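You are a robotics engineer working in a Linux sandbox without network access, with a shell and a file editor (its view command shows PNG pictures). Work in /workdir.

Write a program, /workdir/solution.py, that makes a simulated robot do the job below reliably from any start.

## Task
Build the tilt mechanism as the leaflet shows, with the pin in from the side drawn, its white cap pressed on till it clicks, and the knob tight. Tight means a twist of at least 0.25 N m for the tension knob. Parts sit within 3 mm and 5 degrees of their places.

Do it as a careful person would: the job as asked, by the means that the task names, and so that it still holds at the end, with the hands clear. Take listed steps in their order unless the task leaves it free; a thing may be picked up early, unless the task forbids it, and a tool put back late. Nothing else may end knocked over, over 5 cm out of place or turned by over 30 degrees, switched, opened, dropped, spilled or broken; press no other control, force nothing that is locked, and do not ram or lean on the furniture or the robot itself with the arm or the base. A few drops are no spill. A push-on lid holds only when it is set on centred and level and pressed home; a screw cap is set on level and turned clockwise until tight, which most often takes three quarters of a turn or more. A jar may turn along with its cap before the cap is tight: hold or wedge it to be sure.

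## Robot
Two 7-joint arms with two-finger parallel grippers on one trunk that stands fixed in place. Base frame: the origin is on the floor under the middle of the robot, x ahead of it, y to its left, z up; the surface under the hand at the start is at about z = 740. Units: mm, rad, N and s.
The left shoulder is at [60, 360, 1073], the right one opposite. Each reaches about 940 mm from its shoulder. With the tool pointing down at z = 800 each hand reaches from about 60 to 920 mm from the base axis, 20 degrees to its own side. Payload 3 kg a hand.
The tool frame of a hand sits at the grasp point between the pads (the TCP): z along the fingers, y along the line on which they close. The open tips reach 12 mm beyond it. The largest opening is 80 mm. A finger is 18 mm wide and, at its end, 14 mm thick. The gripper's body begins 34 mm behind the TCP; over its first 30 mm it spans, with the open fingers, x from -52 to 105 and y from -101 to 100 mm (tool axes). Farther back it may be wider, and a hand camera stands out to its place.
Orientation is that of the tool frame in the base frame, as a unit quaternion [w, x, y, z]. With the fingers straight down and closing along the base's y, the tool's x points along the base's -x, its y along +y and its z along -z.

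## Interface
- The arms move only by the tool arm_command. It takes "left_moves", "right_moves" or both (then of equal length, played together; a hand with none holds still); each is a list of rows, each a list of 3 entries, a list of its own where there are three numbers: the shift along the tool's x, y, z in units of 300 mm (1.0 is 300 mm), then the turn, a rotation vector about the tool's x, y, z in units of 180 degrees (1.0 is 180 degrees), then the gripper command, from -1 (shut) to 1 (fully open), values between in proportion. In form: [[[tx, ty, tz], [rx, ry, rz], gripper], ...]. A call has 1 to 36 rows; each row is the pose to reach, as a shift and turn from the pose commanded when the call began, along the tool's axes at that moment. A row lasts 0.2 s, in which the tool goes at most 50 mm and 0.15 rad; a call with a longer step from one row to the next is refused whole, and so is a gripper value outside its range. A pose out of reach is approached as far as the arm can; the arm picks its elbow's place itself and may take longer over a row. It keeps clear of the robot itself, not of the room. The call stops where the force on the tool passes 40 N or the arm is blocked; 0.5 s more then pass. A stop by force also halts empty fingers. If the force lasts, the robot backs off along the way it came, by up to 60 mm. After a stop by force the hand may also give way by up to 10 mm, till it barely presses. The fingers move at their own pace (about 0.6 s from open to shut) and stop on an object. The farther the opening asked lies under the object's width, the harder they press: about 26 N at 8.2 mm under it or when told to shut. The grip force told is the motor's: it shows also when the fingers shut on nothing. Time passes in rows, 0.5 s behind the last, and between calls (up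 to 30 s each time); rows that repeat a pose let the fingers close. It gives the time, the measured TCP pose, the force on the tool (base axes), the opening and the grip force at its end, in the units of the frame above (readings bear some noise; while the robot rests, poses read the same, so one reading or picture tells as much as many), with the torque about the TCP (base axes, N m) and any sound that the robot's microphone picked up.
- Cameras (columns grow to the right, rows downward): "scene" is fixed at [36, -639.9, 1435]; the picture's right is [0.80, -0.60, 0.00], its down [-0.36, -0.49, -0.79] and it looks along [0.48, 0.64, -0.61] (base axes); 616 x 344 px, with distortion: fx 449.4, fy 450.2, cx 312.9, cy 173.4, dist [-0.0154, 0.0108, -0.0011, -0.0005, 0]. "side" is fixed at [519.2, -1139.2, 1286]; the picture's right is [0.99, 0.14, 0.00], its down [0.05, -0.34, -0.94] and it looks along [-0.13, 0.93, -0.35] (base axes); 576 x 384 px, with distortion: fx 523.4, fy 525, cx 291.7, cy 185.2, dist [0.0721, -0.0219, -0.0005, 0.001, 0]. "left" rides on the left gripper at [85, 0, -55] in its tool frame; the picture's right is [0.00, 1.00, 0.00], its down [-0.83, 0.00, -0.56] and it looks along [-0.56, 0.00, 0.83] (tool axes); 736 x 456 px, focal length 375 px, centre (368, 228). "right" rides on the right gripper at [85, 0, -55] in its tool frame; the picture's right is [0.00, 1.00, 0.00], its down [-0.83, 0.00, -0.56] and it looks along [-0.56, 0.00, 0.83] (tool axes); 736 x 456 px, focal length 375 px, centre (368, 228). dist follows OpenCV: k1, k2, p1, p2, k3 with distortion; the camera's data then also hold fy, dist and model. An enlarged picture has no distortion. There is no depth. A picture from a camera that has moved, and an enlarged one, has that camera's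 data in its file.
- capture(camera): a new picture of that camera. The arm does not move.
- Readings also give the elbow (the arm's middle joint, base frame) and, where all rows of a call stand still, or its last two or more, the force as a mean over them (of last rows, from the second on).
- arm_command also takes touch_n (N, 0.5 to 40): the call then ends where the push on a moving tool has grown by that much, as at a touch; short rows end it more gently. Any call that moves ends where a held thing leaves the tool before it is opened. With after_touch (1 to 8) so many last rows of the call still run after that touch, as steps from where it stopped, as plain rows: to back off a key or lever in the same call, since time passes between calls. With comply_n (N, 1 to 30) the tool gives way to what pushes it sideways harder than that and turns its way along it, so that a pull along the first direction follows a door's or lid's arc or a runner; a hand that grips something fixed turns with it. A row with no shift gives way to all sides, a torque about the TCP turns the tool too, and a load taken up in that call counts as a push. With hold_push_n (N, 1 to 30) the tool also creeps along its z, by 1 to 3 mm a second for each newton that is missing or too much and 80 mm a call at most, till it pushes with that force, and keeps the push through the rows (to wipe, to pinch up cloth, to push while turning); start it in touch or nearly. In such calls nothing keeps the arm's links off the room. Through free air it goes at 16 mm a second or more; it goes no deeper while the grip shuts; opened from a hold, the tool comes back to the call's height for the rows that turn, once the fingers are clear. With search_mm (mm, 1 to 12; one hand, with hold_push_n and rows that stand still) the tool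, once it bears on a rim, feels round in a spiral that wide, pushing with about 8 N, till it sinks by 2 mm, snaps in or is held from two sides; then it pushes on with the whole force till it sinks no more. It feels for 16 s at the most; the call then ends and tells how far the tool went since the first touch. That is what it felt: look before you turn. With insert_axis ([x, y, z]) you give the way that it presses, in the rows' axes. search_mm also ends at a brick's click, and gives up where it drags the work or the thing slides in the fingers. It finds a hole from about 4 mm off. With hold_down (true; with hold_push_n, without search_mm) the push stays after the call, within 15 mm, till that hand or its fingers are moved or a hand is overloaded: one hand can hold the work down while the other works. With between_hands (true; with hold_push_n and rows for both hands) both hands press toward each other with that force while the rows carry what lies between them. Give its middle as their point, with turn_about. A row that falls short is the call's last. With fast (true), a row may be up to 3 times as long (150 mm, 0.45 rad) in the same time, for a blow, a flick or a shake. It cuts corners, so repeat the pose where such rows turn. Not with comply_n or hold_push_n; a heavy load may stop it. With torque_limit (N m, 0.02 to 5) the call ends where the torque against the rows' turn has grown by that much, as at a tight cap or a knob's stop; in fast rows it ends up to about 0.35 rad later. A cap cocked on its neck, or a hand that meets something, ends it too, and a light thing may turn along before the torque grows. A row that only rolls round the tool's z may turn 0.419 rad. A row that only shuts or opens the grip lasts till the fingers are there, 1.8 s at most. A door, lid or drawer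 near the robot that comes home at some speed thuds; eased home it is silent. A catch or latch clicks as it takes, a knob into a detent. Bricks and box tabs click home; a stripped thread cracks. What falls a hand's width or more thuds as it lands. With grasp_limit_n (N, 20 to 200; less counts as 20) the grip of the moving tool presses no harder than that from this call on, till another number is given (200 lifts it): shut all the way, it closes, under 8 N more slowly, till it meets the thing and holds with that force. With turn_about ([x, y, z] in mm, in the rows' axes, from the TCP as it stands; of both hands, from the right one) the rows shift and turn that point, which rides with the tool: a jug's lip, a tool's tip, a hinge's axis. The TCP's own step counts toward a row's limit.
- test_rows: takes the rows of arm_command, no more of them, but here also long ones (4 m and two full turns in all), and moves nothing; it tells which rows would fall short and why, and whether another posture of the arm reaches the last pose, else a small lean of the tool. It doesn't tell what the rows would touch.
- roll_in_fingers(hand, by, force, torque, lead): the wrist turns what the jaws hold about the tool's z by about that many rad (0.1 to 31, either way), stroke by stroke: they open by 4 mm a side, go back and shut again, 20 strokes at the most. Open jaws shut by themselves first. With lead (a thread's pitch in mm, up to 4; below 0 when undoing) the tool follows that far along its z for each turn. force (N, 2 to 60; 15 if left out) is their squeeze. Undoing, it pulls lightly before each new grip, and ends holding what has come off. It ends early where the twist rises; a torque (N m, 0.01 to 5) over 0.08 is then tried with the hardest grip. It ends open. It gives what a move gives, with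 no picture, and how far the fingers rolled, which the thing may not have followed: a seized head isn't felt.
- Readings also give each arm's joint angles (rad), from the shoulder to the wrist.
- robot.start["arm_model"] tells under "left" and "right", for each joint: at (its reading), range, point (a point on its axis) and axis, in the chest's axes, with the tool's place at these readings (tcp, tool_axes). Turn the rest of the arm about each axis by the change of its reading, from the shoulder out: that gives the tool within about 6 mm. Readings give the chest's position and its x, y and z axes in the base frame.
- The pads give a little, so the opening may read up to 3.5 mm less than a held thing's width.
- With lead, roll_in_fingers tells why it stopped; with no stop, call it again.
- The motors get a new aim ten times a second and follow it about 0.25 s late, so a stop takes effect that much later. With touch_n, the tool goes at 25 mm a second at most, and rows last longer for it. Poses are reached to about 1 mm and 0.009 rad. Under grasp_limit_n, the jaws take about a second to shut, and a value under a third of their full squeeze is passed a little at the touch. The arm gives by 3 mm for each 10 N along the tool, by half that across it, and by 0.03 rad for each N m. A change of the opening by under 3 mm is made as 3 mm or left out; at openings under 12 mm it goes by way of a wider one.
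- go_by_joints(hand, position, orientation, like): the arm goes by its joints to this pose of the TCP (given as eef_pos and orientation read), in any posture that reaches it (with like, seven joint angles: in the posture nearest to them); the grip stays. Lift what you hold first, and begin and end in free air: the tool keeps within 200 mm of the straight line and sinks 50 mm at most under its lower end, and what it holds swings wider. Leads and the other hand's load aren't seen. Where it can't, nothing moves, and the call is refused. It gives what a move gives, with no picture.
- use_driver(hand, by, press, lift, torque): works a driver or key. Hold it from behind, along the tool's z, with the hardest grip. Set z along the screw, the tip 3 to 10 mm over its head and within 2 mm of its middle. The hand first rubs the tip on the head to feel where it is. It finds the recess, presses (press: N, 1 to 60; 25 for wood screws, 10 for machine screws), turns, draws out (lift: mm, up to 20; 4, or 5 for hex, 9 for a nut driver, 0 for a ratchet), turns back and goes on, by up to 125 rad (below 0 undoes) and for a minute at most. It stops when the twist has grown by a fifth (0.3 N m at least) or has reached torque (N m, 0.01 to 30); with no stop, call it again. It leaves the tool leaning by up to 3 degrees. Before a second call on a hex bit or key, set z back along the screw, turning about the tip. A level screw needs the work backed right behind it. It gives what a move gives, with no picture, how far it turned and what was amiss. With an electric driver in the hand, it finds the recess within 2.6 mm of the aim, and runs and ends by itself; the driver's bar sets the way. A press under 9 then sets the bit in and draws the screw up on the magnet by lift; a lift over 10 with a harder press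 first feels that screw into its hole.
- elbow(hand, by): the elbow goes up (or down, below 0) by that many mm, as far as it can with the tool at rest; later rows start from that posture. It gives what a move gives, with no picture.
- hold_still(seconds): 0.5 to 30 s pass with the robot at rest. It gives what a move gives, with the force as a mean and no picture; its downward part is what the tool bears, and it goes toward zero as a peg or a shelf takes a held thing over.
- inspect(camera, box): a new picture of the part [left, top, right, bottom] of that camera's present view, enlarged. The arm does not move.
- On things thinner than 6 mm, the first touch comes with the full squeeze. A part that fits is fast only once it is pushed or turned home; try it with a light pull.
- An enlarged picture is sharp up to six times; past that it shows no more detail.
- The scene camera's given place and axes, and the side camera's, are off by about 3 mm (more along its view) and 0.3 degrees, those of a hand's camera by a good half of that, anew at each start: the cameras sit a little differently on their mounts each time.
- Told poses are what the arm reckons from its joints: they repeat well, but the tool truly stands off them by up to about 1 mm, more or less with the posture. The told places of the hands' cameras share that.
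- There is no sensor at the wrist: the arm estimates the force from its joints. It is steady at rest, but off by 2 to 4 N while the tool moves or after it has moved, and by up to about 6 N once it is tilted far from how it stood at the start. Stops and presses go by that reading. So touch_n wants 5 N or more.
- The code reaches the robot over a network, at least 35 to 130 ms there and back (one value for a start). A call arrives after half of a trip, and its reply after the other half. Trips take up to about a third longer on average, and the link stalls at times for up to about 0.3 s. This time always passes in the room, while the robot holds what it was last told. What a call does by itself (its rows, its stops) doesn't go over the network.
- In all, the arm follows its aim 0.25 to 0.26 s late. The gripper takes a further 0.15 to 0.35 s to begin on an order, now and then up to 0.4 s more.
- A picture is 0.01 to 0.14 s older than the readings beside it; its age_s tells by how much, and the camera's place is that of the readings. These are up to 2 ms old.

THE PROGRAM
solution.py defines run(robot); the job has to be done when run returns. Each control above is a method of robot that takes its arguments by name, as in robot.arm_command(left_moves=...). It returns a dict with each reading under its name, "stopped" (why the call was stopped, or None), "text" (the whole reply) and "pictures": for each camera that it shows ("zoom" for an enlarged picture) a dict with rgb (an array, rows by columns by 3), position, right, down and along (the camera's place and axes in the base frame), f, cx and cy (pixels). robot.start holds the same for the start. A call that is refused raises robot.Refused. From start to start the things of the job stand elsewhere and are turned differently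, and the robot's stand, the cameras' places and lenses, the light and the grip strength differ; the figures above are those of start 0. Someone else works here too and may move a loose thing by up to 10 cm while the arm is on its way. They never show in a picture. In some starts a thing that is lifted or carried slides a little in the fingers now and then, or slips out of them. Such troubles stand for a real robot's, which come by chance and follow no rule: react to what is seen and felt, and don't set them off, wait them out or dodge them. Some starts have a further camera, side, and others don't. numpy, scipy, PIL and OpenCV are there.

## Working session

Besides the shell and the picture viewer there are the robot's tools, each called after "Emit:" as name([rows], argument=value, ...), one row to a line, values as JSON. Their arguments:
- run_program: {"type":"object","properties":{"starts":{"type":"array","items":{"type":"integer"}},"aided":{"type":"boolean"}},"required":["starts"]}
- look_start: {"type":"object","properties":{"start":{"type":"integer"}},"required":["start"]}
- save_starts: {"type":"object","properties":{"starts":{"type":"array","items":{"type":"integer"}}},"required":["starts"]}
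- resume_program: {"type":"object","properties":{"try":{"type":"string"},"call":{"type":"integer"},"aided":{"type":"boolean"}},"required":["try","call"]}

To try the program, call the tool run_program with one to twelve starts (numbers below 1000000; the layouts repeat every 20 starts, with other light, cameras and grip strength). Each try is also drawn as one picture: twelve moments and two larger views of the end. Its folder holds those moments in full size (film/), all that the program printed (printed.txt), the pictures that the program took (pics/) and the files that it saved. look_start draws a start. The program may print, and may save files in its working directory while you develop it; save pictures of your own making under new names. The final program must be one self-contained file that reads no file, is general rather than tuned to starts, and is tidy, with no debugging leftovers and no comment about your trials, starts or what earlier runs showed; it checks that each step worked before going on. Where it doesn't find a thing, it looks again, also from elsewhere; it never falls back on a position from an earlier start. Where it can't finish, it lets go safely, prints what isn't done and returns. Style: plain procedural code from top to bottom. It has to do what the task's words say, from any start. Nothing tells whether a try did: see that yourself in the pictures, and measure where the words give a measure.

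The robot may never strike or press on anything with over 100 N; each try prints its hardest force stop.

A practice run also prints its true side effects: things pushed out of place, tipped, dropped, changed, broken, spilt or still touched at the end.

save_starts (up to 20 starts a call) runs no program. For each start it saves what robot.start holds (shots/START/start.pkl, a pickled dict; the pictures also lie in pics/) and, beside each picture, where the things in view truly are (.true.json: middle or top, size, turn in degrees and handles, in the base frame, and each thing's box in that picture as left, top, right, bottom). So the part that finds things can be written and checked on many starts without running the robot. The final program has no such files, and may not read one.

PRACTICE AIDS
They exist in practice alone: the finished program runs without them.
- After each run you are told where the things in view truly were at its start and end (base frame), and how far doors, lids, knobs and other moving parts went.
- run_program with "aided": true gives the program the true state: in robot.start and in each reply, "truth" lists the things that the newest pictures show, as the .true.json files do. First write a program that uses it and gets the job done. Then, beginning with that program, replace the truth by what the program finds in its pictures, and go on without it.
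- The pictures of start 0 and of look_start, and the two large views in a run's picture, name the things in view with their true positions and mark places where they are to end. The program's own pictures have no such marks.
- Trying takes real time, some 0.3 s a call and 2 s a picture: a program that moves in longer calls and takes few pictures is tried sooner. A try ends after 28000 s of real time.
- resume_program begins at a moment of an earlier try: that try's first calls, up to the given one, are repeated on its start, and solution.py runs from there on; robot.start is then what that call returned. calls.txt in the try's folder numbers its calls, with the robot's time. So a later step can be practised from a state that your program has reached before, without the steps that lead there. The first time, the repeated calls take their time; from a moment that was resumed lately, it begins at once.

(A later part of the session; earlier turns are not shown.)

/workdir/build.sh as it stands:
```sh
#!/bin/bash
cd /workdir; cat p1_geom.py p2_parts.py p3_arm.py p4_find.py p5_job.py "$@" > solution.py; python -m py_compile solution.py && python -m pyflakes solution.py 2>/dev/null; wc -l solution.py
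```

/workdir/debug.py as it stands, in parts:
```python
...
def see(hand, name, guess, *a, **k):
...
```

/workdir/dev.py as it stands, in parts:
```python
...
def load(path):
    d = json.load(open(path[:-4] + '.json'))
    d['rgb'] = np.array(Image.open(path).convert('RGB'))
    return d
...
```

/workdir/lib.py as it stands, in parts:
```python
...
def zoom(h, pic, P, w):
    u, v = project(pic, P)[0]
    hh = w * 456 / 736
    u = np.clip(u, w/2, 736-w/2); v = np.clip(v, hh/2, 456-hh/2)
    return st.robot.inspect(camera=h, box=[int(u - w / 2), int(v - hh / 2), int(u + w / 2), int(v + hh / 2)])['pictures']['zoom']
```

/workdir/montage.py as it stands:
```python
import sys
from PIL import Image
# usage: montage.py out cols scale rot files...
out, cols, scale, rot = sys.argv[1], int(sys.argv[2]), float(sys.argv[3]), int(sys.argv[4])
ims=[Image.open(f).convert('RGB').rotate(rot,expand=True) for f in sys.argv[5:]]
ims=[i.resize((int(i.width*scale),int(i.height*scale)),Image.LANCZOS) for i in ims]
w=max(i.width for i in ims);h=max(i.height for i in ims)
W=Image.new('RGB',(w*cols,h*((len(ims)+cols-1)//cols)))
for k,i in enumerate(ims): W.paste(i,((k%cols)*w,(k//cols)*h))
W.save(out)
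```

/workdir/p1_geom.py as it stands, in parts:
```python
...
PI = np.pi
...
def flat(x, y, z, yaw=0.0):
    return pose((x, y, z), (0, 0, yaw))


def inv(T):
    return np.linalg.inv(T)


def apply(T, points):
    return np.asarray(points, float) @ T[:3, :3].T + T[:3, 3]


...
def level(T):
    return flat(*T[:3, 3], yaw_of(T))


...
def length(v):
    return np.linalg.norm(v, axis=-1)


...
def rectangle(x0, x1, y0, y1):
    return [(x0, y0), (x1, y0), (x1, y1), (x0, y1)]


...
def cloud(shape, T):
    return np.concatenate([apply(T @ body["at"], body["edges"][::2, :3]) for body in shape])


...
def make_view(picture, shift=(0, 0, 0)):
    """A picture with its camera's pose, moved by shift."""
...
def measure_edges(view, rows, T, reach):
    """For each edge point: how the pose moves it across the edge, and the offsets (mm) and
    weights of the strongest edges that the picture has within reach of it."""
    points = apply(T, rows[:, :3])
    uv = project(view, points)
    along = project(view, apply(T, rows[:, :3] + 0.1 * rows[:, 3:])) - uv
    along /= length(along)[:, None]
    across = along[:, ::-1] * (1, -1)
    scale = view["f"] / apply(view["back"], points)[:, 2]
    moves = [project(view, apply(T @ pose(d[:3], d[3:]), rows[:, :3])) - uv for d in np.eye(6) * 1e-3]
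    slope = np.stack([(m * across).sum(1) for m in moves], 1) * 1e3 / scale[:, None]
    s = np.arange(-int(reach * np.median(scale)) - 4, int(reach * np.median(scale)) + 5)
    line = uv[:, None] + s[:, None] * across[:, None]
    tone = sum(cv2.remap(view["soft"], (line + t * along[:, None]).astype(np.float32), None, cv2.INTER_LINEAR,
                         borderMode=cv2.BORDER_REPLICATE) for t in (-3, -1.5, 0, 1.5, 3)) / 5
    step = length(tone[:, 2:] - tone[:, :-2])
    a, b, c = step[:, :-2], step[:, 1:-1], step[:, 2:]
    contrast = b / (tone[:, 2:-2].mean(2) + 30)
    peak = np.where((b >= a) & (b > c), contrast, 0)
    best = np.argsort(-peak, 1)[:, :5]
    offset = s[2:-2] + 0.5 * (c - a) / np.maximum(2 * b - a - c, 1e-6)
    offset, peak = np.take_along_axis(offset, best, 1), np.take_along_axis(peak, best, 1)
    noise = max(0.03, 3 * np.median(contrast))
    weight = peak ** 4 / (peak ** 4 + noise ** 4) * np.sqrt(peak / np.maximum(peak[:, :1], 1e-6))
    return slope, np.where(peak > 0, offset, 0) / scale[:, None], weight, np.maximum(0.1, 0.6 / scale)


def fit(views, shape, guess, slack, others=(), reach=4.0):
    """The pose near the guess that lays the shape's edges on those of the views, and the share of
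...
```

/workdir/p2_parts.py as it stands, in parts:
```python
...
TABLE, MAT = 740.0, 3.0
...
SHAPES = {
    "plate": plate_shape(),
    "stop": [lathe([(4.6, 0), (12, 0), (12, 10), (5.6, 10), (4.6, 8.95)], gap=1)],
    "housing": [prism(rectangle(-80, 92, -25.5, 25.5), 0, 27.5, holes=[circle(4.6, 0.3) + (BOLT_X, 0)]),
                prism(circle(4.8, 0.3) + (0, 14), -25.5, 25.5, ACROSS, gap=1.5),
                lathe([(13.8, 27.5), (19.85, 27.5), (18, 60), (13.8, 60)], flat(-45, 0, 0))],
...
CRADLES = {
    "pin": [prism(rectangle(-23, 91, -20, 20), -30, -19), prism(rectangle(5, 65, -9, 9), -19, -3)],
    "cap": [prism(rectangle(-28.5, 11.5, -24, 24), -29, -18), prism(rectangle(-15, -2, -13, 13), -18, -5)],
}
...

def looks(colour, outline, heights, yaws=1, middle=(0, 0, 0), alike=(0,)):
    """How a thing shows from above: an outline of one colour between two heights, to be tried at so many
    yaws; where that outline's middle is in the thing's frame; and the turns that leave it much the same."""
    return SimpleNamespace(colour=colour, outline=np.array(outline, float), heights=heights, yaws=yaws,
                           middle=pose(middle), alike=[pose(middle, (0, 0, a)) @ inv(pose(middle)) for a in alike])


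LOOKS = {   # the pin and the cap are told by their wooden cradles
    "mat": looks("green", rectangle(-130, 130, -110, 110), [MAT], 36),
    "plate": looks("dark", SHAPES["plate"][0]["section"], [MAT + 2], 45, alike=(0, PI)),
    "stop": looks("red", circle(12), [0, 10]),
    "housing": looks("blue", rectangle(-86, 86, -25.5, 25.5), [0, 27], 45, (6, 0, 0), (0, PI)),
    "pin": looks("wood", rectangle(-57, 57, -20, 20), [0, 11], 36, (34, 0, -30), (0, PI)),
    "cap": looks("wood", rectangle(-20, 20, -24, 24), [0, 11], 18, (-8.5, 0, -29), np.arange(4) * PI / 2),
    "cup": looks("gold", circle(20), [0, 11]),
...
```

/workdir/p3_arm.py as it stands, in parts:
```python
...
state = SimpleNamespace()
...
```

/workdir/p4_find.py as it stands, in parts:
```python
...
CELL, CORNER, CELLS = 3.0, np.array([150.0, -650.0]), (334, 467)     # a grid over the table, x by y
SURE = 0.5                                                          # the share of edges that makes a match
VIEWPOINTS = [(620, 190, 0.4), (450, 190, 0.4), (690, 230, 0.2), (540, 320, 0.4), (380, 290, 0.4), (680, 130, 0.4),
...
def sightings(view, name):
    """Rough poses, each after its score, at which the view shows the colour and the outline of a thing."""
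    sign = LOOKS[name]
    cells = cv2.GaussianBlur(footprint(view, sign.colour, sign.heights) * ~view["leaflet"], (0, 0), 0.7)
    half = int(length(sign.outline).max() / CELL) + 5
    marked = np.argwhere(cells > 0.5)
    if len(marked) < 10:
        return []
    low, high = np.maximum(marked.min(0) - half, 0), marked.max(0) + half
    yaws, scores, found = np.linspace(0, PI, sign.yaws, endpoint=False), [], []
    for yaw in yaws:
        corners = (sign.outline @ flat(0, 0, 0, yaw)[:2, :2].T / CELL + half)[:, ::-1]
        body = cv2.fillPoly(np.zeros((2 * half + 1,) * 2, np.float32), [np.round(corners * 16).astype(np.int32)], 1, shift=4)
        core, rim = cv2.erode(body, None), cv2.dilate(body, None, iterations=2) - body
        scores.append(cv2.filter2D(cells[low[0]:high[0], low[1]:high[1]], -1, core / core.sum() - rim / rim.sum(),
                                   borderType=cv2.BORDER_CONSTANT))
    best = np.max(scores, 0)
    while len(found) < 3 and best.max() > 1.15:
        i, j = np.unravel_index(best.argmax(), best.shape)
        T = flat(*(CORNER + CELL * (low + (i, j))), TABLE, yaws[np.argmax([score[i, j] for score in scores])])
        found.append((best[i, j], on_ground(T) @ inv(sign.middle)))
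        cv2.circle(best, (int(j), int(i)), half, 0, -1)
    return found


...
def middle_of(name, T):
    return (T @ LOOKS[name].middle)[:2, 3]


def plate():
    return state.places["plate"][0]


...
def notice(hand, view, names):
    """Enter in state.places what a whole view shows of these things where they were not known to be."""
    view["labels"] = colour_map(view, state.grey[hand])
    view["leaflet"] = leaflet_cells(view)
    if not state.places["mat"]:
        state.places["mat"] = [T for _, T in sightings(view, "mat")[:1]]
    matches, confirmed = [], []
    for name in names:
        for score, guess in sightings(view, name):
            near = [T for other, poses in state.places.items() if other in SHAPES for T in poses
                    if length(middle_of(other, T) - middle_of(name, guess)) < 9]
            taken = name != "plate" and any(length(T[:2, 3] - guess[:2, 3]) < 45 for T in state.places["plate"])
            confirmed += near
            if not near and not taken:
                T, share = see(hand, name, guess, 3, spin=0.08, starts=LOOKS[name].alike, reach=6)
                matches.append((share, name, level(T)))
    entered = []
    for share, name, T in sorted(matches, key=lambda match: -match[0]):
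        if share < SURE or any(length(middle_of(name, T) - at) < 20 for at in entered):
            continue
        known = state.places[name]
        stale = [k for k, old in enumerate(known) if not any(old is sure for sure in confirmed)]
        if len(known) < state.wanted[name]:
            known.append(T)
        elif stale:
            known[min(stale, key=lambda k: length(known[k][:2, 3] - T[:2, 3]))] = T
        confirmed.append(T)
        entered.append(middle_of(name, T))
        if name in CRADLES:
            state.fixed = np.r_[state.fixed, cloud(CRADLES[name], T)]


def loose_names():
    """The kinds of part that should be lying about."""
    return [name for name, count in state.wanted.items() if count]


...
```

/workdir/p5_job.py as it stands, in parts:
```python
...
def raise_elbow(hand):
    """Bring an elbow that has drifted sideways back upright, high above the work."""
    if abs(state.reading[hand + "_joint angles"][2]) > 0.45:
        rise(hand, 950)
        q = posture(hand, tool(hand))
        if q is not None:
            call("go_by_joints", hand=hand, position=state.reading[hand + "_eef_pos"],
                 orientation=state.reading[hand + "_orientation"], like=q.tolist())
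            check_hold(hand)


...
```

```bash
    lower_onto(hand, seat)
    check_seated(hand, name, seat, let_go(hand))


def insert_pin():
    """Push the pin through cheeks and housing in stages, looking after each whether the plate gave way instead."""
    locate("plate")
    seat, entry = SEATS["pin"], PARTS["pin"].entry
    hand = fetch("pin", plate() @ seat, hands=["left"])
    for sideways, up in NUDGES:
        aim = line_up(hand, seat) @ pose((0, sideways, up))
        creep(hand, tool_short_of(hand, aim, entry + 3), 0.8)
        for stage in (entry - 13, 30, 6, -0.5):
            move({hand: tool_short_of(hand, aim, stage)}, 10, touch_n=10)
            check_plate(hand)
            if still_to_go(hand, aim) > stage + 3:
                break
        else:
            return check_seated(hand, "pin", seat, let_go(hand))
        go(hand, tool_short_of(hand, aim, entry + 12), 6, 10)
    raise Setback("the pin does not go in")


def fingertips_at(name, gap):
    """The tool pose with the shut fingertips this far behind the seated pin's head or the cap."""
    back = {"pin": 14, "cap": 17}[name]
    return short_of(name, SEATS[name], back + gap + 11.2) @ down((0, 0, 6.2), 0, -0.33)


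def bring_fingertips(hand, name, gap):
    set_jaws(hand, 0, 20)
    if apart(tool(hand), fingertips_at(name, gap)) > 25:
        travel(hand, fingertips_at(name, gap + 12))
        check_plate(hand)
        creep(hand, fingertips_at(name, gap + 12))
        check_plate(hand)
    move({hand: fingertips_at(name, gap)}, 10, touch_n=8)


def slide_cap_on():
    """Slide the cap on the pin's tip, with the left fingertips behind the pin's head."""
    locate("plate")
    seat, entry = SEATS["cap"], PARTS["cap"].entry
    hand = fetch("cap", plate() @ seat, hands=["right"])
    line_up(hand, seat)
    bring_fingertips("left", "pin", 0.3)
    for sideways, up in NUDGES:
        aim = line_up(hand, seat) @ pose((0, sideways, up))
        creep(hand, tool_short_of(hand, aim, entry + 4), 0.8)
        move({hand: tool_short_of(hand, aim, 0)}, 10, touch_n=8)
        if still_to_go(hand, aim) < entry - 6:
            del state.held[hand]
            state.built.append(("cap", seat))
            state.wanted["cap"] -= 1
            set_jaws(hand, opening(hand) + JAW_ROOM)
            return go(hand, fingertips_at("cap", 8), 3, 10)
        go(hand, tool_short_of(hand, aim, entry + 12), 6, 10)
    raise Setback("the cap does not go on the pin")


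def press_cap(clicks_before):
    """Press head and cap together between the fingertips of both hands till the cap clicks."""
    locate("plate")
    bring_fingertips("left", "pin", 0.3)
    bring_fingertips("right", "cap", 1)
    inward = {hand: -SIDE[hand] * plate()[:3, 1] for hand in SIDE}
    for _ in range(14):
        squeeze = np.mean([-inward[hand] @ state.reading[hand + "_force"] for hand in SIDE])
        if state.clicks > clicks_before or abs(squeeze) > 33:
            break
        call("arm_command", **{hand + "_moves": [row(hand, pose(0.8 * inward[hand] @ tool(hand)[:3, :3]))] * 2
                               for hand in SIDE})
    move({hand: shifted(tool(hand), -20 * inward[hand]) for hand in SIDE}, 10)
    for hand in SIDE:
        rise(hand, OVER_ALL + 14)
    if state.clicks == clicks_before:
        raise Setback("the cap has not clicked")


def knob_on_plate(hand):
    """Measure the knob on the bolt; tells its pose in the plate's frame."""
    name, seat = state.built.pop()
    try:
        check_plate(hand)
        T, share = see(hand, name, plate() @ seat, 2, 0.02, starts=LOOKS[name].alike, others=around(name), reach=5)
        if share < SURE - 0.1:
            raise Setback("the knob is not seen on the bolt")
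        seat = inv(plate()) @ T
    finally:
        state.built.append((name, seat))
    return seat


def straddle_knob(hand):
    """Put the open fingers on two opposite flats of the knob, in the middle of the wrist's range."""
    set_jaws(hand, 68)
    knob = plate() @ level(knob_on_plate(hand))
    grasps = [knob @ fold @ PARTS["knob"].grips[0] for fold in PARTS["knob"].folds]
    grasp = min(grasps, key=lambda T: abs(wrist_turn(hand, T)[1] - 0.5))
    creep(hand, grasp, 1.2)
    return state.built[-1][1][2, 3]


def start_knob():
    """Set the knob on the bolt's tip, and turn it till its thread has it."""
    locate("plate")
    hand = state.turning_hand = fetch("knob", plate() @ SEATS["knob"], PARTS["knob"].grips[:1])
    lower_onto(hand, SEATS["knob"])
    state.built.append(("knob", inv(plate()) @ tool(hand) @ state.held.pop(hand).pose))
    state.wanted["knob"] -= 1
    roll(hand, 2 * PI)


def roll(hand, by):
    stopped = call("roll_in_fingers", hand=hand, by=by, force=20, torque=0.35, lead=THREAD_PITCH)["stopped"]
    state.jaws[hand] = min(80, opening(hand))
    state.built[-1] = "knob", inv(plate()) @ level(tool(hand) @ inv(PARTS["knob"].grips[0]))
    return stopped


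def twist(hand, samples):
    return np.mean([call("hold_still", seconds=0.5)[hand + "_torque"][2] for _ in range(samples)])


def tighten_knob():
    """Run the knob down its thread, then turn it, bearing down to keep the plate still, till the twist is there."""
    hand = state.turning_hand
    for _ in range(8):
        to_go = (straddle_knob(hand) - KNOB_HOME_Z) / THREAD_PITCH * 2 * PI
        if roll(hand, float(np.clip(to_go + 3, 3, 16))) and to_go < 14:
            break
    for _ in range(6):
        if straddle_knob(hand) > KNOB_HOME_Z + 2:
            raise Setback("the knob has not run down the bolt")
        unloaded = twist(hand, 4)
        set_jaws(hand, PARTS["knob"].width + 4)
        set_jaws(hand, 0, 20)
        set_jaws(hand, 0)
        for _ in range(9):
            call("arm_command", hold_push_n=22,
                 **{hand + "_moves": [row(hand, flat(0, 0, 0, a)) for a in (0, 0, 0.05, 0.1, 0.15, 0.15)]})
            if twist(hand, 4) - unloaded > 0.45 and twist(hand, 12) - unloaded > 0.55:
                set_jaws(hand, 68)
                return rise(hand, OVER_ALL + 70)
    raise Setback("the knob does not get tight")


# ---------------------------------------------------------------- the job

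def clear_hands():
    """After a setback, lift both hands off the work."""
    for hand in SIDE:
        try:
            if hand not in state.held:
                set_jaws(hand, max(opening(hand), state.jaws[hand]))
            rise(hand, above(hand, tool(hand))[2, 3])
        except Setback as why:
            print(why)


def attempt(what, step, *arguments):
    """Do a step, again after each setback. Tells whether it worked."""
    for _ in range(4):
        try:
            step(*arguments)
            return True
        except Setback as why:
            print(f"{what}: {why}")
            clear_hands()
    return False


def leave():
    """Put down what is still held, and take the hands away."""
    for hand, held in list(state.held.items()):
        put_aside(hand, held.source)
    for hand in SIDE:
        rest(hand)


def begin(robot):
    vars(state).update(
        robot=robot, reading=robot.start, clicks=0, held={}, built=[], grey={}, fixed=np.zeros((0, 3)),
        places={name: [] for name in LOOKS}, wanted={name: 1 + (name == "stop") for name in SHAPES},
        cameras={hand: SimpleNamespace(share=-1) for hand in SIDE}, jaws={hand: 80.0 for hand in SIDE})
    state.aim = {hand: tool(hand) for hand in SIDE}
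    for hand in SIDE:
        calibrate(hand)


def run(robot):
    begin(robot)
    steps = [("finding the parts", survey, 3),
             ("placing the plate", place_plate),
             ("the first rubber stop", stack, "stop", SEATS["stops"][0]),
             ("the second rubber stop", stack, "stop", SEATS["stops"][1]),
             ("the housing", stack, "housing", SEATS["housing"]),
             ("the pin", insert_pin),
             ("putting the cap on", slide_cap_on),
             ("pressing the cap home", press_cap, 0),
             ("the cup", stack, "cup", SEATS["cup"]),
             ("the spring", stack, "spring", SEATS["spring"]),
             ("the cover", stack, "cover", SEATS["cover"]),
             ("starting the knob", start_knob),
             ("tightening the knob", tighten_knob)]
    while steps and attempt(*steps[0]):
        steps.pop(0)
    attempt("leaving", leave)
    print("Not done: " + ", ".join(step[0] for step in steps) if steps else "The tilt mechanism is built.")
E
cat > debug.py <<'E'


# ================= development only
_fit, _call, _see, _attempt, _plan, _count = fit, call, see, attempt, plan_grasp, [0, 0]
np.set_printoptions(precision=2, suppress=True, linewidth=200)
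_log = open("log.txt", "w", buffering=1)
_last = {}


def log(*a):
    print(*a, file=_log)


def fit(views, shape, guess, slack, others=(), reach=4.0):
    T, share = _fit(views, shape, guess, slack, others, reach)
    _last.setdefault("fits", []).append(round(float(share), 2))
    _last.update(view=views[0], others=others)
    return T, share


def see(hand, name, guess, *a, **k):
    _last["fits"] = []
    T, share = _see(hand, name, guess, *a, **k)
    _count[0] += 1
    rel = six(inv(plate()) @ T) * (1, 1, 1, 57.3, 57.3, 57.3) if state.places["plate"] and name != "plate" and length((T - plate())[:2, 3]) < 130 else ""
    log(f"   see {_count[0]:03d} {hand[0]} {name} {share:.2f}", _last["fits"] if len(_last["fits"]) > 1 else "", "at", T[:3, 3], "yaw %.1f" % np.degrees(yaw_of(T)),
        "moved", six(inv(guess) @ T) * (1, 1, 1, 57.3, 57.3, 57.3), rel)
    view = _last["view"]
    im = (255 * (view["rgb"] / 255) ** 0.7).astype(np.uint8).copy()
    for u, v in project(view, apply(T, visible_edges(view, SHAPES[name], T, _last["others"])[:, :3])):
        cv2.circle(im, (int(u * 8), int(v * 8)), 8, (255, 0, 255), -1, cv2.LINE_AA, 3)
    im = im[::-1, ::-1, ::-1].copy()
    cv2.putText(im, f"{_count[0]:03d} {name} {share:.2f}", (5, 20), 0, 0.7, (0, 255, 255), 2)
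    cv2.imwrite(f"fit_{_count[0]:03d}.jpg", im)
    return T, share


def call(control, **arguments):
    _count[1] += 1
    r = _call(control, **arguments)
    if control not in ("capture", "inspect", "test_rows"):
        extra = [l for l in r["text"].split("\n") if not l.startswith(("left_", "right_", "chest", "time_s", "truth"))]
        for h in [h for h in SIDE if h + "_moves" in arguments or arguments.get("hand") == h or control == "hold_still" and h == getattr(state, "turning_hand", "")]:
            T = tool(h)
            log(f"      [{_count[1]} t={r['time_s']:.0f}] {h[0]} {len(arguments[h + '_moves']) if h + '_moves' in arguments else control}", T[:3, 3].round(1), "yaw %.0f" % np.degrees(np.arctan2(-T[0, 1], T[1, 1])), "F", np.array(r[h + "_force"]),
                "Mz", r[h + "_torque"][2], "o", r[h + "_opening"], "g", r[h + "_finger_force"], "q", np.array(r[h + "_joint angles"])[[0, 1, 2, 6]], "Ey", round(r[h + "_elbow"][1]),
                {k: v for k, v in arguments.items() if not k.endswith("moves") and k not in ("position", "orientation", "like", "seconds", "hand")} or "", " | ".join(extra)[:300])
    return r


def plan_grasp(name, places, target, grips, hands):
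    p = _plan(name, places, target, grips, hands)
    log("  plan", name, p and (p.hand, round(p.cost, 2), p.place[:3, 3], "gap %.1f" % clearance(level(p.place) @ p.grip, hand_boxes(PARTS[name].width, PARTS[name].width + JAW_ROOM), obstacles(but=p.place)), "tilt %.2f" % np.arccos(min(1, -p.grip[2, 2]))))
    return p


def attempt(what, step, *arguments):
    import pickle
    log("=====", what, "after call", _count[1])
    pickle.dump({k: v for k, v in vars(state).items() if k != "robot"}, open(f"state_{_count[1]}.pkl", "wb"))

    def logged(*a):
        try:
            step(*a)
        except Setback as why:
            log("!!!!! SETBACK", why)
            raise
    return _attempt(what, logged, *arguments)
E
cat > build.sh <<'E'
#!/bin/bash
cd /workdir; cat p1_geom.py p2_parts.py p3_arm.py p4_find.py p5_job.py "$@" > solution.py; python -m py_compile solution.py && python -m pyflakes solution.py 2>/dev/null; wc -l solution.py
E
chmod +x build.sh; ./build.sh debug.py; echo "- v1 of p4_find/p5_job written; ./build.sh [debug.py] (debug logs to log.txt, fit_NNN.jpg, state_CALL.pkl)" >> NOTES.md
cat > t10.py <<'E'
from off import *
import time
R = {}
state.places = {'mat': []}
for run, views, truth in data():
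    pin = np.array([t for t in truth if t['name'] == 'pivot pin'][0]['centre'])
    tp = {n: [tpose(n, t) for t in truth if t['name'] == FULL[n]] for n in FULL}
    tp['mat'] = [flat(*(pin[:2] + (48, -313)), 740)]
    for k, v in enumerate(views[:4]):
        t0 = time.time()
        v['labels'] = colour_map(v, np.median(views[2 + k % 2]['soft'].reshape(-1, 3), 0)); v['leaflet'] = leaflet_cells(v)
        for n in LOOKS:
            for s, T in sightings(v, n):
                d = [middle_of(n, T) - middle_of(n, U) for U in tp[n]]; i = np.argmin(length(d))
                good = length(d[i]) < 15
                R.setdefault((n, bool(good)), []).append((s, *d[i], np.degrees(wrap(2 * (yaw_of(T) - yaw_of(tp[n][i]))) / 2) if LOOKS[n].yaws > 1 else 0))
print(time.time() - t0)
for k in sorted(R):
    a = np.array(R[k]); print(k, len(a), 'score', np.percentile(a[:, 0], [0, 10, 50, 90, 100]), *(('err med', np.median(a[:, 1:], 0), '90%', np.percentile(np.abs(a[:, 1:] - np.median(a[:, 1:], 0)), 90, axis=0), 'max', np.abs(a[:, 1:]).max(0)) if k[1] else ()))
E
time python t10.py
```

```text
1350 solution.py
0.6221649646759033
('cap', False) 27 score [1.18 1.21 1.27 1.33 1.36]
('cap', True) 34 score [1.16 1.18 1.23 1.31 1.36] err med [-2.  0.  0.] 90% [ 2.  3. 10.] max [ 9.  4. 80.]
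('cover', False) 70 score [1.15 1.17 1.39 1.78 1.85]
('cover', True) 32 score [1.36 1.49 1.86 1.89 1.9 ] err med [-1.  1.  0.] 90% [3.9 3.  0. ] max [5. 5. 0.]
('cup', False) 44 score [1.2  1.25 1.41 1.69 1.73]
('cup', True) 42 score [1.19 1.48 1.61 1.7  1.82] err med [0. 0. 0.] 90% [3. 3. 0.] max [4. 4. 0.]
('housing', False) 4 score [1.26 1.26 1.29 1.31 1.31]
('housing', True) 25 score [1.15 1.39 1.7  1.75 1.83] err med [-1.  0.  0.] 90% [4.  2.6 2.6] max [10.  5.  5.]
('knob', False) 62 score [1.15 1.18 1.52 1.85 1.89]
('knob', True) 35 score [1.21 1.35 1.63 1.76 1.78] err med [-3.  0.  0.] 90% [7. 8. 0.] max [ 9. 13.  0.]
('mat', True) 14 score [1.15 1.18 1.25 1.62 1.76] err med [-3.  1.  0.] 90% [3. 2. 0.] max [7. 3. 0.]
('pin', True) 24 score [1.23 1.25 1.33 1.39 1.45] err med [0. 3. 0.] 90% [2.  2.7 0. ] max [8. 6. 5.]
('plate', True) 38 score [1.19 1.24 1.47 1.74 1.8 ] err med [0. 0. 0.] 90% [3. 3. 2.] max [3. 5. 3.]
('spring', False) 22 score [1.19 1.21 1.38 1.58 1.67]
('spring', True) 32 score [1.28 1.31 1.6  1.77 1.8 ] err med [ 0. -1.  0.] 90% [2. 2. 0.] max [3. 3. 0.]
('stop', True) 92 score [1.26 1.47 1.66 1.8  1.84] err med [-1.  0.  0.] 90% [2. 2. 0.] max [4. 3. 0.]
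real	0m46.888s
user	0m44.155s
sys	0m1.663s
```

```bash
cd /workdir && python - <<'E'
s = open('p2_parts.py').read()
s = s.replace('''def looks(colour, outline, heights, yaws=1, middle=(0, 0, 0), alike=(0,)):
    """How a thing shows from above: an outline of one colour between two heights, to be tried at so many
    yaws; where that outline's middle is in the thing's frame; and the turns that leave it much the same."""
    return SimpleNamespace(colour=colour, outline=np.array(outline, float), heights=heights, yaws=yaws,
''', '''def looks(colour, outline, heights, yaws=1, middle=(0, 0, 0), alike=(0,), least=1.15):
    """How a thing shows from above: an outline of one colour between two heights, to be tried at so many yaws;
    where that outline's middle is in the thing's frame; the turns that leave it much the same; the least score."""
    return SimpleNamespace(colour=colour, outline=np.array(outline, float), heights=heights, yaws=yaws, least=least,
''')
s = s.replace("[MAT], 36),", "[MAT], 36, least=0.8),").replace("(34, 0, -30), (0, PI)),", "(32, 0, -30), (0, PI), 1.0),").replace("np.arange(4) * PI / 2),", "np.arange(4) * PI / 2, 0.95),").replace("rectangle(-23, 91, -20, 20)", "rectangle(-25, 89, -20, 20)")
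open('p2_parts.py', 'w').write(s)
s = open('p4_find.py').read()
s = s.replace("best.max() > 1.15", "best.max() > sign.least")
s = s.replace('''    if not state.places["mat"]:
        state.places["mat"] = [T for _, T in sightings(view, "mat")[:1]]
''', '''    for score, T in sightings(view, "mat"):
        if score > state.mat_score:
            state.mat_score, state.places["mat"] = score, [T]
''')
s = s.replace('''            near = [T for other, poses in state.places.items() if other in SHAPES for T in poses
                    if length(middle_of(other, T) - middle_of(name, guess)) < 9]
''', '''            near = known_at(middle_of(name, guess), 12)
''')
s = s.replace('''    entered = []
    for share''', '''    for share''')
s = s.replace('''        if share < SURE or any(length(middle_of(name, T) - at) < 20 for at in entered):
''', '''        if share < SURE or known_at(middle_of(name, T), 12):
''').replace('''        entered.append(middle_of(name, T))
''', '')
s = s.replace('''def plate():''', '''def known_at(at, within):
    """The known places of parts that have their middle near a point."""
    return [T for name in SHAPES for T in state.places[name] if length(middle_of(name, T) - at) < within]


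def plate():''')
open('p4_find.py', 'w').write(s)
s = open('p5_job.py').read()
s = s.replace("clicks=0, held={}", "clicks=0, mat_score=0, held={}")
open('p5_job.py', 'w').write(s)
E
./build.sh debug.py
```

```text
1353 solution.py
```

Emit:
run_program(starts=[62])

```text
start 62: the program crashed; ended at 32 s after 47 calls; force stops 0; side effects: none; picture: runs/021_start62/film.png
truly, at the start (base frame, mm): seat plate middle [726.0, 155.0, 791.0], turned 139.0 degrees; rubber stop middle [497.0, 99.0, 745.0], turned -119.0 degrees; rubber stop middle [481.0, 187.0, 745.0], turned 85.0 degrees; rocker housing middle [532.0, 461.0, 770.0], turned 89.0 degrees; pivot pin middle [644.0, 452.0, 770.0], turned 0.0 degrees; spring cup middle [588.0, -168.0, 745.0], turned 51.0 degrees; tilt spring middle [660.0, -127.0, 760.0], turned 156.0 degrees; spring cover middle [772.0, -203.0, 753.0], turned 126.0 degrees; pin cap middle [557.0, -40.0, 769.0], turned 180.0 degrees; tension knob middle [750.0, -59.0, 754.0], turned 34.0 degrees
truly, at the end (base frame, mm): seat plate middle [726.0, 155.0, 791.0], turned 139.0 degrees; rubber stop middle [497.0, 99.0, 745.0], turned -119.0 degrees; rubber stop middle [481.0, 187.0, 745.0], turned 85.0 degrees; rocker housing middle [532.0, 461.0, 770.0], turned 89.0 degrees; pivot pin middle [644.0, 452.0, 770.0], turned 0.0 degrees; spring cup middle [588.0, -168.0, 745.0], turned 51.0 degrees; tilt spring middle [660.0, -127.0, 760.0], turned 156.0 degrees; spring cover middle [772.0, -203.0, 753.0], turned 126.0 degrees; pin cap middle [557.0, -40.0, 769.0], turned 180.0 degrees; tension knob middle [750.0, -59.0, 754.0], turned 34.0 degrees; leaflet middle [1001.0, 83.0, 873.0], turned -95.0 degrees
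Traceback (most recent call last):
  File "solution.py", line 1282, in run
    while steps and attempt(*steps[0]):
                    ~~~~~~~^^^^^^^^^^^
  File "solution.py", line 1353, in attempt
    return _attempt(what, logged, *arguments)
  File "solution.py", line 1241, in attempt
    step(*arguments)
    ~~~~^^^^^^^^^^^^
  File "solution.py", line 1349, in logged
    step(*a)
    ~~~~^^^^
  File "solution.py", line 997, in place_plate
    hand = fetch("plate", state.work_place)
  File "solution.py", line 970, in fetch
    hand = hand or pick_up(name, target, grips, hands)
                   ~~~~~~~^^^^^^^^^^^^^^^^^^^^^^^^^^^^
  File "solution.py", line 899, in pick_up
    known[:] = [old for old in known if old is not plan.place] + [level(T)] * (share > SURE)
                                                                 ~~~~~~~~~~~^~~~~~~~~~~~~~~~
TypeError: can't multiply sequence by non-int of type 'numpy.bool'
```

```bash
cd /workdir; sed -i 's/    return T, share$/    return T, float(share)/' p1_geom.py && cut -c1-230 runs/021_start62/log.txt; wc -l p*.py; python montage.py /tmp/m.png 5 0.5 0 runs/021_start62/fit_0[01]*.jpg
```

```text
===== finding the parts after call 2
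      [3 t=2] l 1 [ 405.9  325.4 1060.2] yaw -0 F [-0.2 -1.2  0.3] Mz -0.1 o 79.9 g 0.1 q [ 0.01 -0.62  0.09  0.05] Ey 354  left joints allow a turn about the tool's z of: [4.712, -2.967]
      [4 t=2] r 1 [ 479.5  -77.1 1059.6] yaw -0 F [ 1.  -0.8  0. ] Mz -0.11 o 79.9 g 0.1 q [ 0.5  -0.11  0.09  0.58] Ey -331  right joints allow a turn about the tool's z of: [1.396, -4.189]
      [5 t=5] l 7 [ 620.   191.4 1060.3] yaw 0 F [0.1 1.  1.2] Mz 0.06 o 79.9 g 0.1 q [0.09 0.38 0.2  0.29] Ey 326  left joints allow a turn about the tool's z of: [4.538, -1.92] | right joints allow a turn about the tool's z of: 
      [5 t=5] r 7 [ 620.1 -188.8 1060.2] yaw 0 F [0.2 1.1 1.4] Mz -0.12 o 79.9 g 0.0 q [ 0.3   0.37 -0.05  0.23] Ey -306  left joints allow a turn about the tool's z of: [4.538, -1.92] | right joints allow a turn about the tool's 
   see 001 l plate 0.63 [0.59, 0.63] at [725.99 154.37 742.44] yaw -131.2 moved [  0.81   4.45  -0.56   0.05   0.32 176.83] 
   see 002 l stop 0.82  at [481.16 186.99 739.03] yaw -0.0 moved [ 1.16 -0.01 -0.97 -0.01  0.13 -0.  ] 
   see 003 l stop 0.88  at [497.    98.26 738.87] yaw -0.0 moved [-1.    1.26 -1.13 -0.18  0.11 -0.  ] 
   see 004 l housing 0.63 [0.52, 0.63] at [538.22 461.04 738.71] yaw 179.2 moved [ 10.22   1.04  -1.29  -0.16  -0.15 179.17] 
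   see 005 l pin 0.57 [0.37, 0.57] at [644.98 481.82 767.61] yaw -90.1 moved [ 65.82   0.02  -2.39   0.21   0.   179.95] 
   see 006 l cap 0.28 [0.28, 0.21, 0.24, 0.22] at [657.97 420.33 768.99] yaw -0.4 moved [ 4.47  2.33 -0.01  0.    0.08 -0.44] 
   see 007 l cap 0.89 [0.89, 0.32, 0.73, 0.46] at [556.88 -30.42 770.32] yaw 89.5 moved [-1.22  2.42  1.32  0.    0.18  9.52] 
   see 008 l cap 0.36 [0.36, 0.28, 0.22, 0.25] at [651.09 475.88 769.42] yaw 3.9 moved [-2.41 -2.12  0.42  0.   -0.04  3.87] 
   see 009 l cup 0.88  at [ 588.28 -168.92  739.23] yaw 0.0 moved [ 0.28 -1.92 -0.77 -0.17 -0.07 -0.  ] 
   see 010 l cup 0.24  at [ 663.7  -136.53  739.21] yaw 0.0 moved [ 0.7   0.47 -0.79  0.14  0.1  -0.  ] 
   see 011 l spring 0.37 [0.24, 0.36, 0.36, 0.37, 0.36, 0.36, 0.36, 0.29] at [ 660.1  -127.39  739.83] yaw 154.3 moved [  0.1    0.61  -0.17  -0.01   0.05 154.32] 
   see 012 l cover 0.15  at [748.71 -59.03 739.66] yaw -0.0 moved [ 1.71 -0.03 -0.34  0.05 -0.13  0.  ] 
   see 013 l cover 0.98  at [ 772.46 -203.36  739.9 ] yaw 0.0 moved [ 1.46 -3.36 -0.1  -0.21 -0.16  0.  ] 
   see 014 l cover 0.14  at [799.63 183.82 742.46] yaw -0.0 moved [ 1.63 -0.18 -0.54 -0.02  0.03  0.  ] 
   see 015 l knob 0.17 [0.17, 0.12, 0.15] at [ 766.07 -192.39  739.86] yaw 2.5 moved [-1.93 -1.39 -0.14  0.05  0.07  2.52] 
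   see 016 l knob 0.19 [0.19, 0.18, 0.17] at [744.96 -53.36 738.7 ] yaw 3.8 moved [ 0.96  2.64 -1.3  -0.1  -0.01  3.84] 
   see 017 l knob 0.20 [0.14, 0.2, 0.14] at [702.27  77.89 744.41] yaw 17.7 moved [ 3.27  1.89  1.41 -0.14  0.05 17.74] 
   see 018 r cup 0.36  at [ 666.55 -123.79  741.33] yaw -0.0 moved [ 3.55  1.21  1.33  0.13 -0.13  0.  ] 
   see 019 r cover 0.19  at [749.26 -60.54 739.55] yaw -0.0 moved [-0.74  1.46 -0.45  0.2  -0.03  0.  ] 
   see 020 r knob 0.70 [0.7, 0.21, 0.21] at [750.8  -59.57 739.18] yaw 3.8 moved [ 3.8   5.43 -0.82  0.02 -0.    3.8 ] 
      [28 t=13] l 5 [ 450.6  189.5 1060. ] yaw 0 F [ 0.3 -0.6  0.5] Mz 0.04 o 79.9 g 0.1 q [ 0.11 -0.12  0.24  0.29] Ey 337  left joints allow a turn about the tool's z of: [3.84, -1.745] | right joints allow a turn about the tool
      [28 t=13] r 5 [ 450.7 -190.6 1059.6] yaw 0 F [0.6 0.3 0. ] Mz -0.13 o 79.9 g 0.1 q [ 0.35 -0.12 -0.01  0.3 ] Ey -345  left joints allow a turn about the tool's z of: [3.84, -1.745] | right joints allow a turn about the tool'
   see 021 r cup 0.18  at [ 670.11 -125.53  740.23] yaw 0.0 moved [-1.89 -0.53  0.23 -0.07 -0.05  0.  ] 
   see 022 r spring 0.53 [0.51, 0.51, 0.52, 0.48, 0.53, 0.5, 0.47, 0.36] at [ 661.88 -128.15  738.01] yaw 163.6 moved [  1.88  -0.15  -1.99  -0.21   0.27 163.57] 
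   see 023 r knob 0.27 [0.27, 0.17, 0.21] at [738.63 -66.32 740.48] yaw 4.7 moved [ 3.63 -1.32  0.48 -0.07  0.1   4.73] 
      [34 t=18] l 7 [ 689.   229.4 1061.3] yaw -0 F [-0.1  0.5  0.6] Mz -0.06 o 79.9 g 0.0 q [0.07 0.43 0.16 0.22] Ey 333  left joints allow a turn about the tool's z of: [4.014, -1.92] | right joints allow a turn about the tool's
      [34 t=18] r 7 [ 689.  -230.1 1061.8] yaw -0 F [0.7 0.5 0.5] Mz -0.01 o 79.9 g 0.0 q [ 0.25  0.43 -0.07  0.17] Ey -315  left joints allow a turn about the tool's z of: [4.014, -1.92] | right joints allow a turn about the tool
   see 024 l cap 0.33 [0.33, 0.13, 0.32, 0.14] at [658.14 419.75 769.19] yaw -0.2 moved [ 4.64  1.75  0.19  0.   -0.24 -0.23] 
   see 025 l cover 0.18  at [801.33 184.14 742.35] yaw -0.0 moved [ 0.33  0.14 -0.65  0.08 -0.05 -0.  ] [-72.02  37.1   -0.09   0.1    0.07 131.2 ]
   see 026 l knob 0.18 [0.13, 0.15, 0.18] at [798.84 184.51 743.86] yaw 40.2 moved [ 0.84  0.51  0.86 -0.03  0.05 40.15] [-70.65  34.97   1.43  -0.08  -0.01 171.35]
===== placing the plate after call 39
  plan plate ('left', np.float64(1.66), array([725.99, 154.37, 742.44]), 'gap 100.0', 'tilt 0.00')
      [40 t=22] r 4 [ 538.7 -240.8 1049.4] yaw -0 F [-0.4 -0.1 -1.3] Mz -0.11 o 79.9 g 0.0 q [ 0.29 -0.14 -0.04  0.25] Ey -353  right joints allow a turn about the tool's z of: [1.745, -3.84]
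      [41 t=26] l 14 [725.8 179.9 909. ] yaw -102 F [ 0.5 -0.3  0.5] Mz 0.07 o 79.9 g 0.0 q [-0.04  0.64  0.38 -1.31] Ey 341  left joints allow a turn about the tool's z of: [2.618, -4.014]
      [42 t=27] l 4 [736.9 165.3 866.3] yaw -132 F [ 0.5 -0.7  0.4] Mz 0.14 o 79.9 g 0.1 q [-0.09  0.78  0.47 -1.79] Ey 349  left joints allow a turn about the tool's z of: [2.094, -4.538]
      [43 t=28] l 3 [736.1 165.4 950.2] yaw -131 F [ 0.7 -0.3  0.7] Mz -0.14 o 79.9 g 0.0 q [-0.12  0.66  0.51 -1.82] Ey 350  left joints allow a turn about the tool's z of: [2.094, -4.189]
      [44 t=30] l go_by_joints [735.7 164.8 950.2] yaw -131 F [ 0.8 -0.9  0.9] Mz -0.2 o 79.9 g 0.1 q [ 0.26  0.59  0.03 -2.  ] Ey 295  
      [45 t=32] l 5 [735.3 166.4 866.9] yaw -131 F [ 0.  -0.7  1.1] Mz 0.06 o 79.9 g 0.0 q [ 0.25  0.71  0.04 -2.  ] Ey 291  left joints allow a turn about the tool's z of: [2.094, -4.538]
   see 027 l plate 0.63 [0.63, 0.61] at [725.94 153.36 742.16] yaw -131.2 moved [ 0.8   0.63 -0.28  0.1   0.    0.  ] 
  273 p1_geom.py
  125 p2_parts.py
  168 p3_arm.py
  192 p4_find.py
  527 p5_job.py
 1285 total
```

View /tmp/m.png

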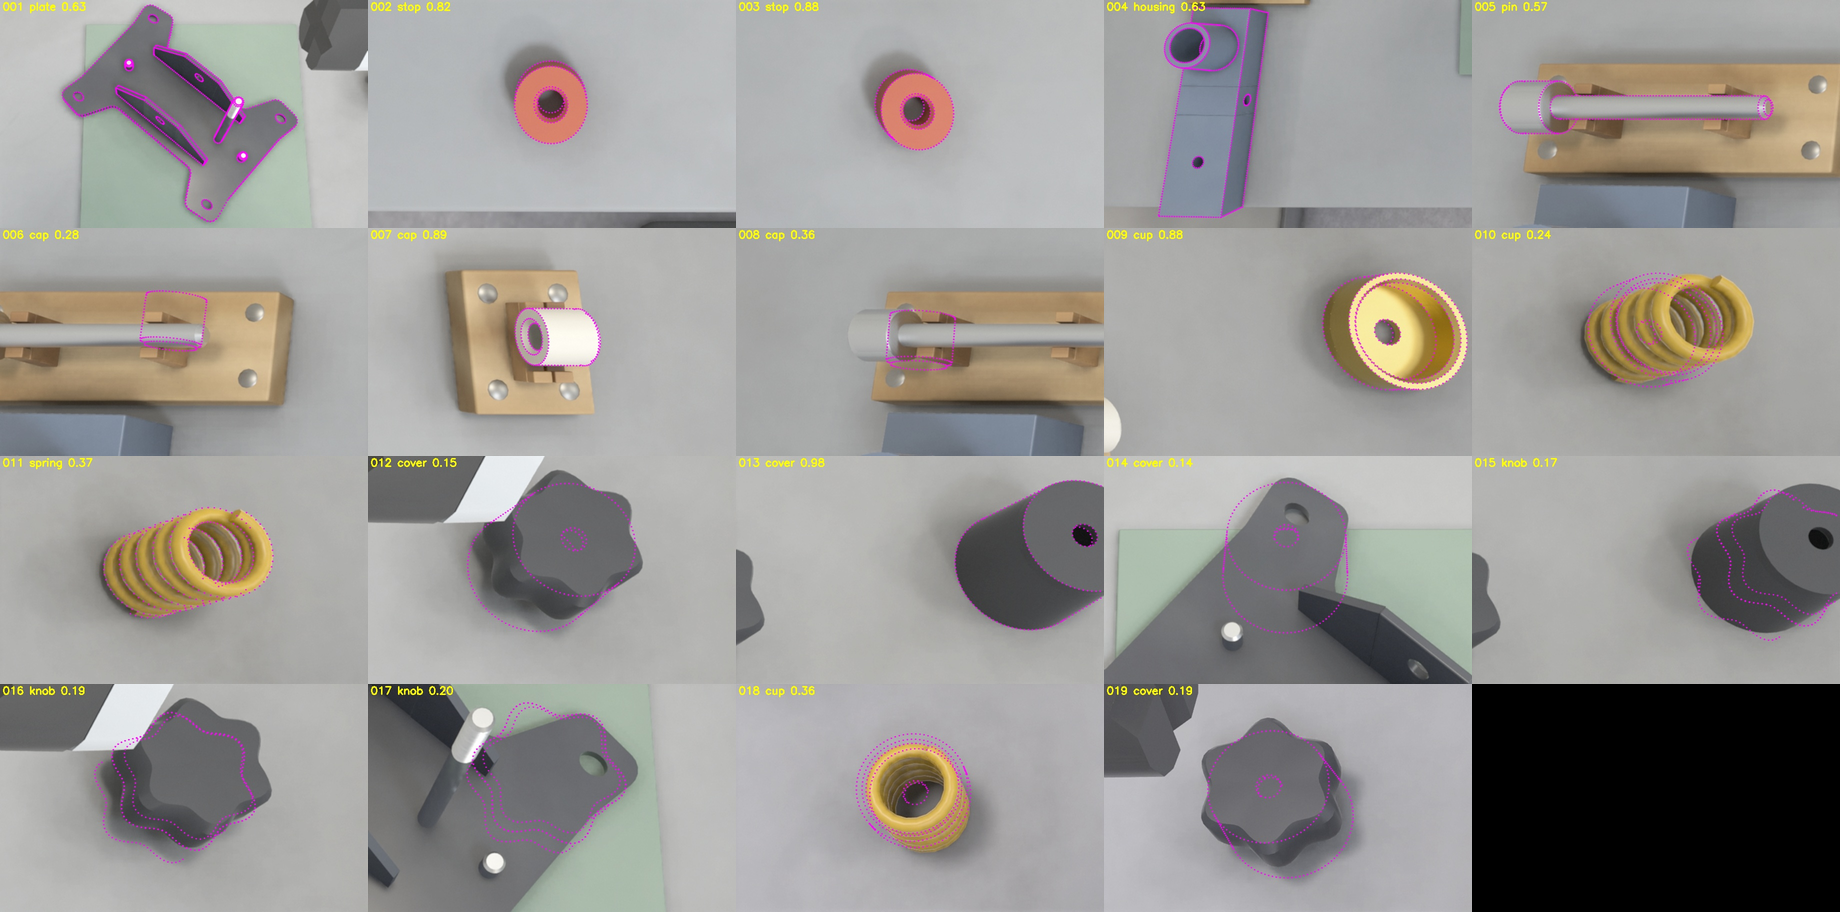

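```bash
cd /workdir && ls runs/021_start62/pics | grep png | tr '\n' ' '; cat > t11.py <<'E'
from off import *
import dev, re
src0 = open('p1_geom.py').read()
fs = sorted(glob.glob('runs/021_start62/pics/*zoom.png'))
V = [make_view(dev.load(f)) for f in fs]
cases = [('plate',0,flat(726,154.4,742.4,np.radians(-131.2))),('plate',0,flat(726,154.4,742.4,np.radians(48.8))),('housing',3,flat(538.2,461,739,np.radians(179.2))),('pin',4,flat(645,481.8,768,-PI/2)),
 ('spring',10,flat(660,-127.4,740,np.radians(154))),('spring',21,flat(661,-128,740,np.radians(160))),('spring',8,flat(588,-169,740,0)),('cup',8,flat(588,-169,740,0)),('cup',9,flat(663,-136,740,0)),('cup',17,flat(661,-128,740,0)),('cap',7,flat(651,476,769,0)),('cap',5,flat(658,420,769,0))]
for cap in (1, 0.15, 0.1, 0.07):
    exec(src0.replace("max(0.03, 3 * np.median(contrast))", f"np.clip(3 * np.median(contrast), 0.03, {cap})"))
    print(cap, [(n, round(fit([V[k]], SHAPES[n], T, [3,3,1.5,.004,.004,.1], reach=6)[1], 2)) for n, k, T in cases])
exec(src0)
for k in (0, 26):
  for a in (-131.2, 48.8):
    T, s = fit([V[k]], SHAPES['plate'], flat(726,154.4,742.4,np.radians(a)), [3,3,1.5,.004,.004,.1], reach=6)
    print(k, a, s, fit([V[k]], SHAPES['plate'][-1:], T, [0]*6, [(SHAPES['plate'], T)], 1)[1], fit([V[k]], SHAPES['plate'][-1:], T, [.5,.5,.5,0,0,0], [(SHAPES['plate'], T)], 1)[1])
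E
python t11.py
```

```text
000_left.png 000_right.png 000_scene.png 000_side.png 001_left.png 002_right.png 007_left.png 008_zoom.png 009_zoom.png 010_zoom.png 011_zoom.png 012_zoom.png 013_zoom.png 014_zoom.png 015_zoom.png 016_zoom.png 017_zoom.png 018_zoom.png 019_zoom.png 020_zoom.png 021_zoom.png 022_zoom.png 023_zoom.png 024_zoom.png 025_right.png 026_zoom.png 027_zoom.png 029_zoom.png 031_left.png 032_right.png 033_zoom.png 034_zoom.png 035_zoom.png 038_left.png 039_zoom.png 040_zoom.png 041_zoom.png 042_right.png 051_left.png 052_zoom.png 1 [('plate', 0.63), ('plate', 0.59), ('housing', 0.63), ('pin', 0.58), ('spring', 0.37), ('spring', 0.52), ('spring', 0.21), ('cup', 0.88), ('cup', 0.23), ('cup', 0.23), ('cap', 0.34), ('cap', 0.31)]
0.15 [('plate', 0.8), ('plate', 0.6), ('housing', 0.8), ('pin', 0.69), ('spring', 0.75), ('spring', 0.72), ('spring', 0.21), ('cup', 0.88), ('cup', 0.25), ('cup', 0.25), ('cap', 0.34), ('cap', 0.31)]
0.1 [('plate', 0.84), ('plate', 0.65), ('housing', 0.89), ('pin', 0.79), ('spring', 0.81), ('spring', 0.77), ('spring', 0.21), ('cup', 0.92), ('cup', 0.3), ('cup', 0.26), ('cap', 0.34), ('cap', 0.31)]
0.07 [('plate', 0.88), ('plate', 0.68), ('housing', 0.97), ('pin', 0.81), ('spring', 0.81), ('spring', 0.8), ('spring', 0.21), ('cup', 0.94), ('cup', 0.35), ('cup', 0.29), ('cap', 0.35), ('cap', 0.32)]
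0 -131.2 0.6291629162916291 0.4785276073619632 0.4723926380368098
0 48.8 0.5875555555555556 0.06707317073170732 0.06707317073170732
26 -131.2 0.6279863481228669 0.7134146341463414 0.7088607594936709
26 48.8 0.6059957173447538 0.1165644171779141 0.15841584158415842
```

```bash
cd /workdir && sed -i 's/noise = max(0.03, 3 \* np.median(contrast))/noise = np.clip(3 * np.median(contrast), 0.03, 0.1)/' p1_geom.py && python t11.py | tail -4 && python - <<'E'
s = open('/workdir/p4_find.py').read()
a = s.index('    matches, confirmed = [], []'); b = s.index('def loose_names')
s = s[:a] + '''    seen = [(score, name, guess) for name in names for score, guess in sightings(view, name)]
    confirmed = [T for _, name, guess in seen for T in known_at(middle_of(name, guess), 12)]
    for _, name, guess in sorted(seen, key=lambda s: -s[0] - length(LOOKS[s[1]].outline).max() / 20):
        if known_at(middle_of(name, guess), 12) or covered(name, middle_of(name, guess)):
            continue
        T, share = see(hand, name, guess, 3, spin=0.08, starts=LOOKS[name].alike, reach=6)
        if share < SURE or known_at(middle_of(name, T), 12):
            continue
        known, T = state.places[name], level(T)
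        stale = [k for k, old in enumerate(known) if not any(old is sure for sure in confirmed)]
        if len(known) < state.wanted[name]:
            known.append(T)
        elif stale:
            known[min(stale, key=lambda k: length(known[k][:2, 3] - T[:2, 3]))] = T
        confirmed.append(T)
        if name in CRADLES:
            state.fixed = np.r_[state.fixed, cloud(CRADLES[name], T)]


''' + s[b:]
s = s.replace('''def plate():''', '''def covered(name, at):
    """Whether a point lies within the outline of a known part of another kind."""
    return any(cv2.pointPolygonTest(LOOKS[other].outline.astype(np.float32),
                                    tuple(apply(inv(T @ LOOKS[other].middle), (*at, 0))[:2]), False) > 0
               for other in SHAPES if other != name for T in state.places[other])


def plate():''')
s = s.replace("SURE = 0.5  ", "SURE = 0.55 ")
open('/workdir/p4_find.py', 'w').write(s)
s = open('/workdir/p5_job.py').read()
s = s.replace('''[2]) > 0.45:''', '''[2]) > 0.6:''')
open('/workdir/p5_job.py', 'w').write(s)
s = open('/workdir/debug.py').read()
s = s.replace('''"chest", "time_s", "truth"))]''', '''"chest", "time_s", "truth", "left joints", "right joints"))]''')
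open('/workdir/debug.py', 'w').write(s)
E
./build.sh debug.py
```

```text
0 -131.2 0.8415841584158416 0.8466257668711656 0.8404907975460123
0 48.8 0.648 0.06707317073170732 0.06707317073170732
26 -131.2 0.8668941979522184 0.8902439024390244 0.9205298013245033
26 48.8 0.6605995717344754 0.10975609756097561 0.1568627450980392
1356 solution.py
```

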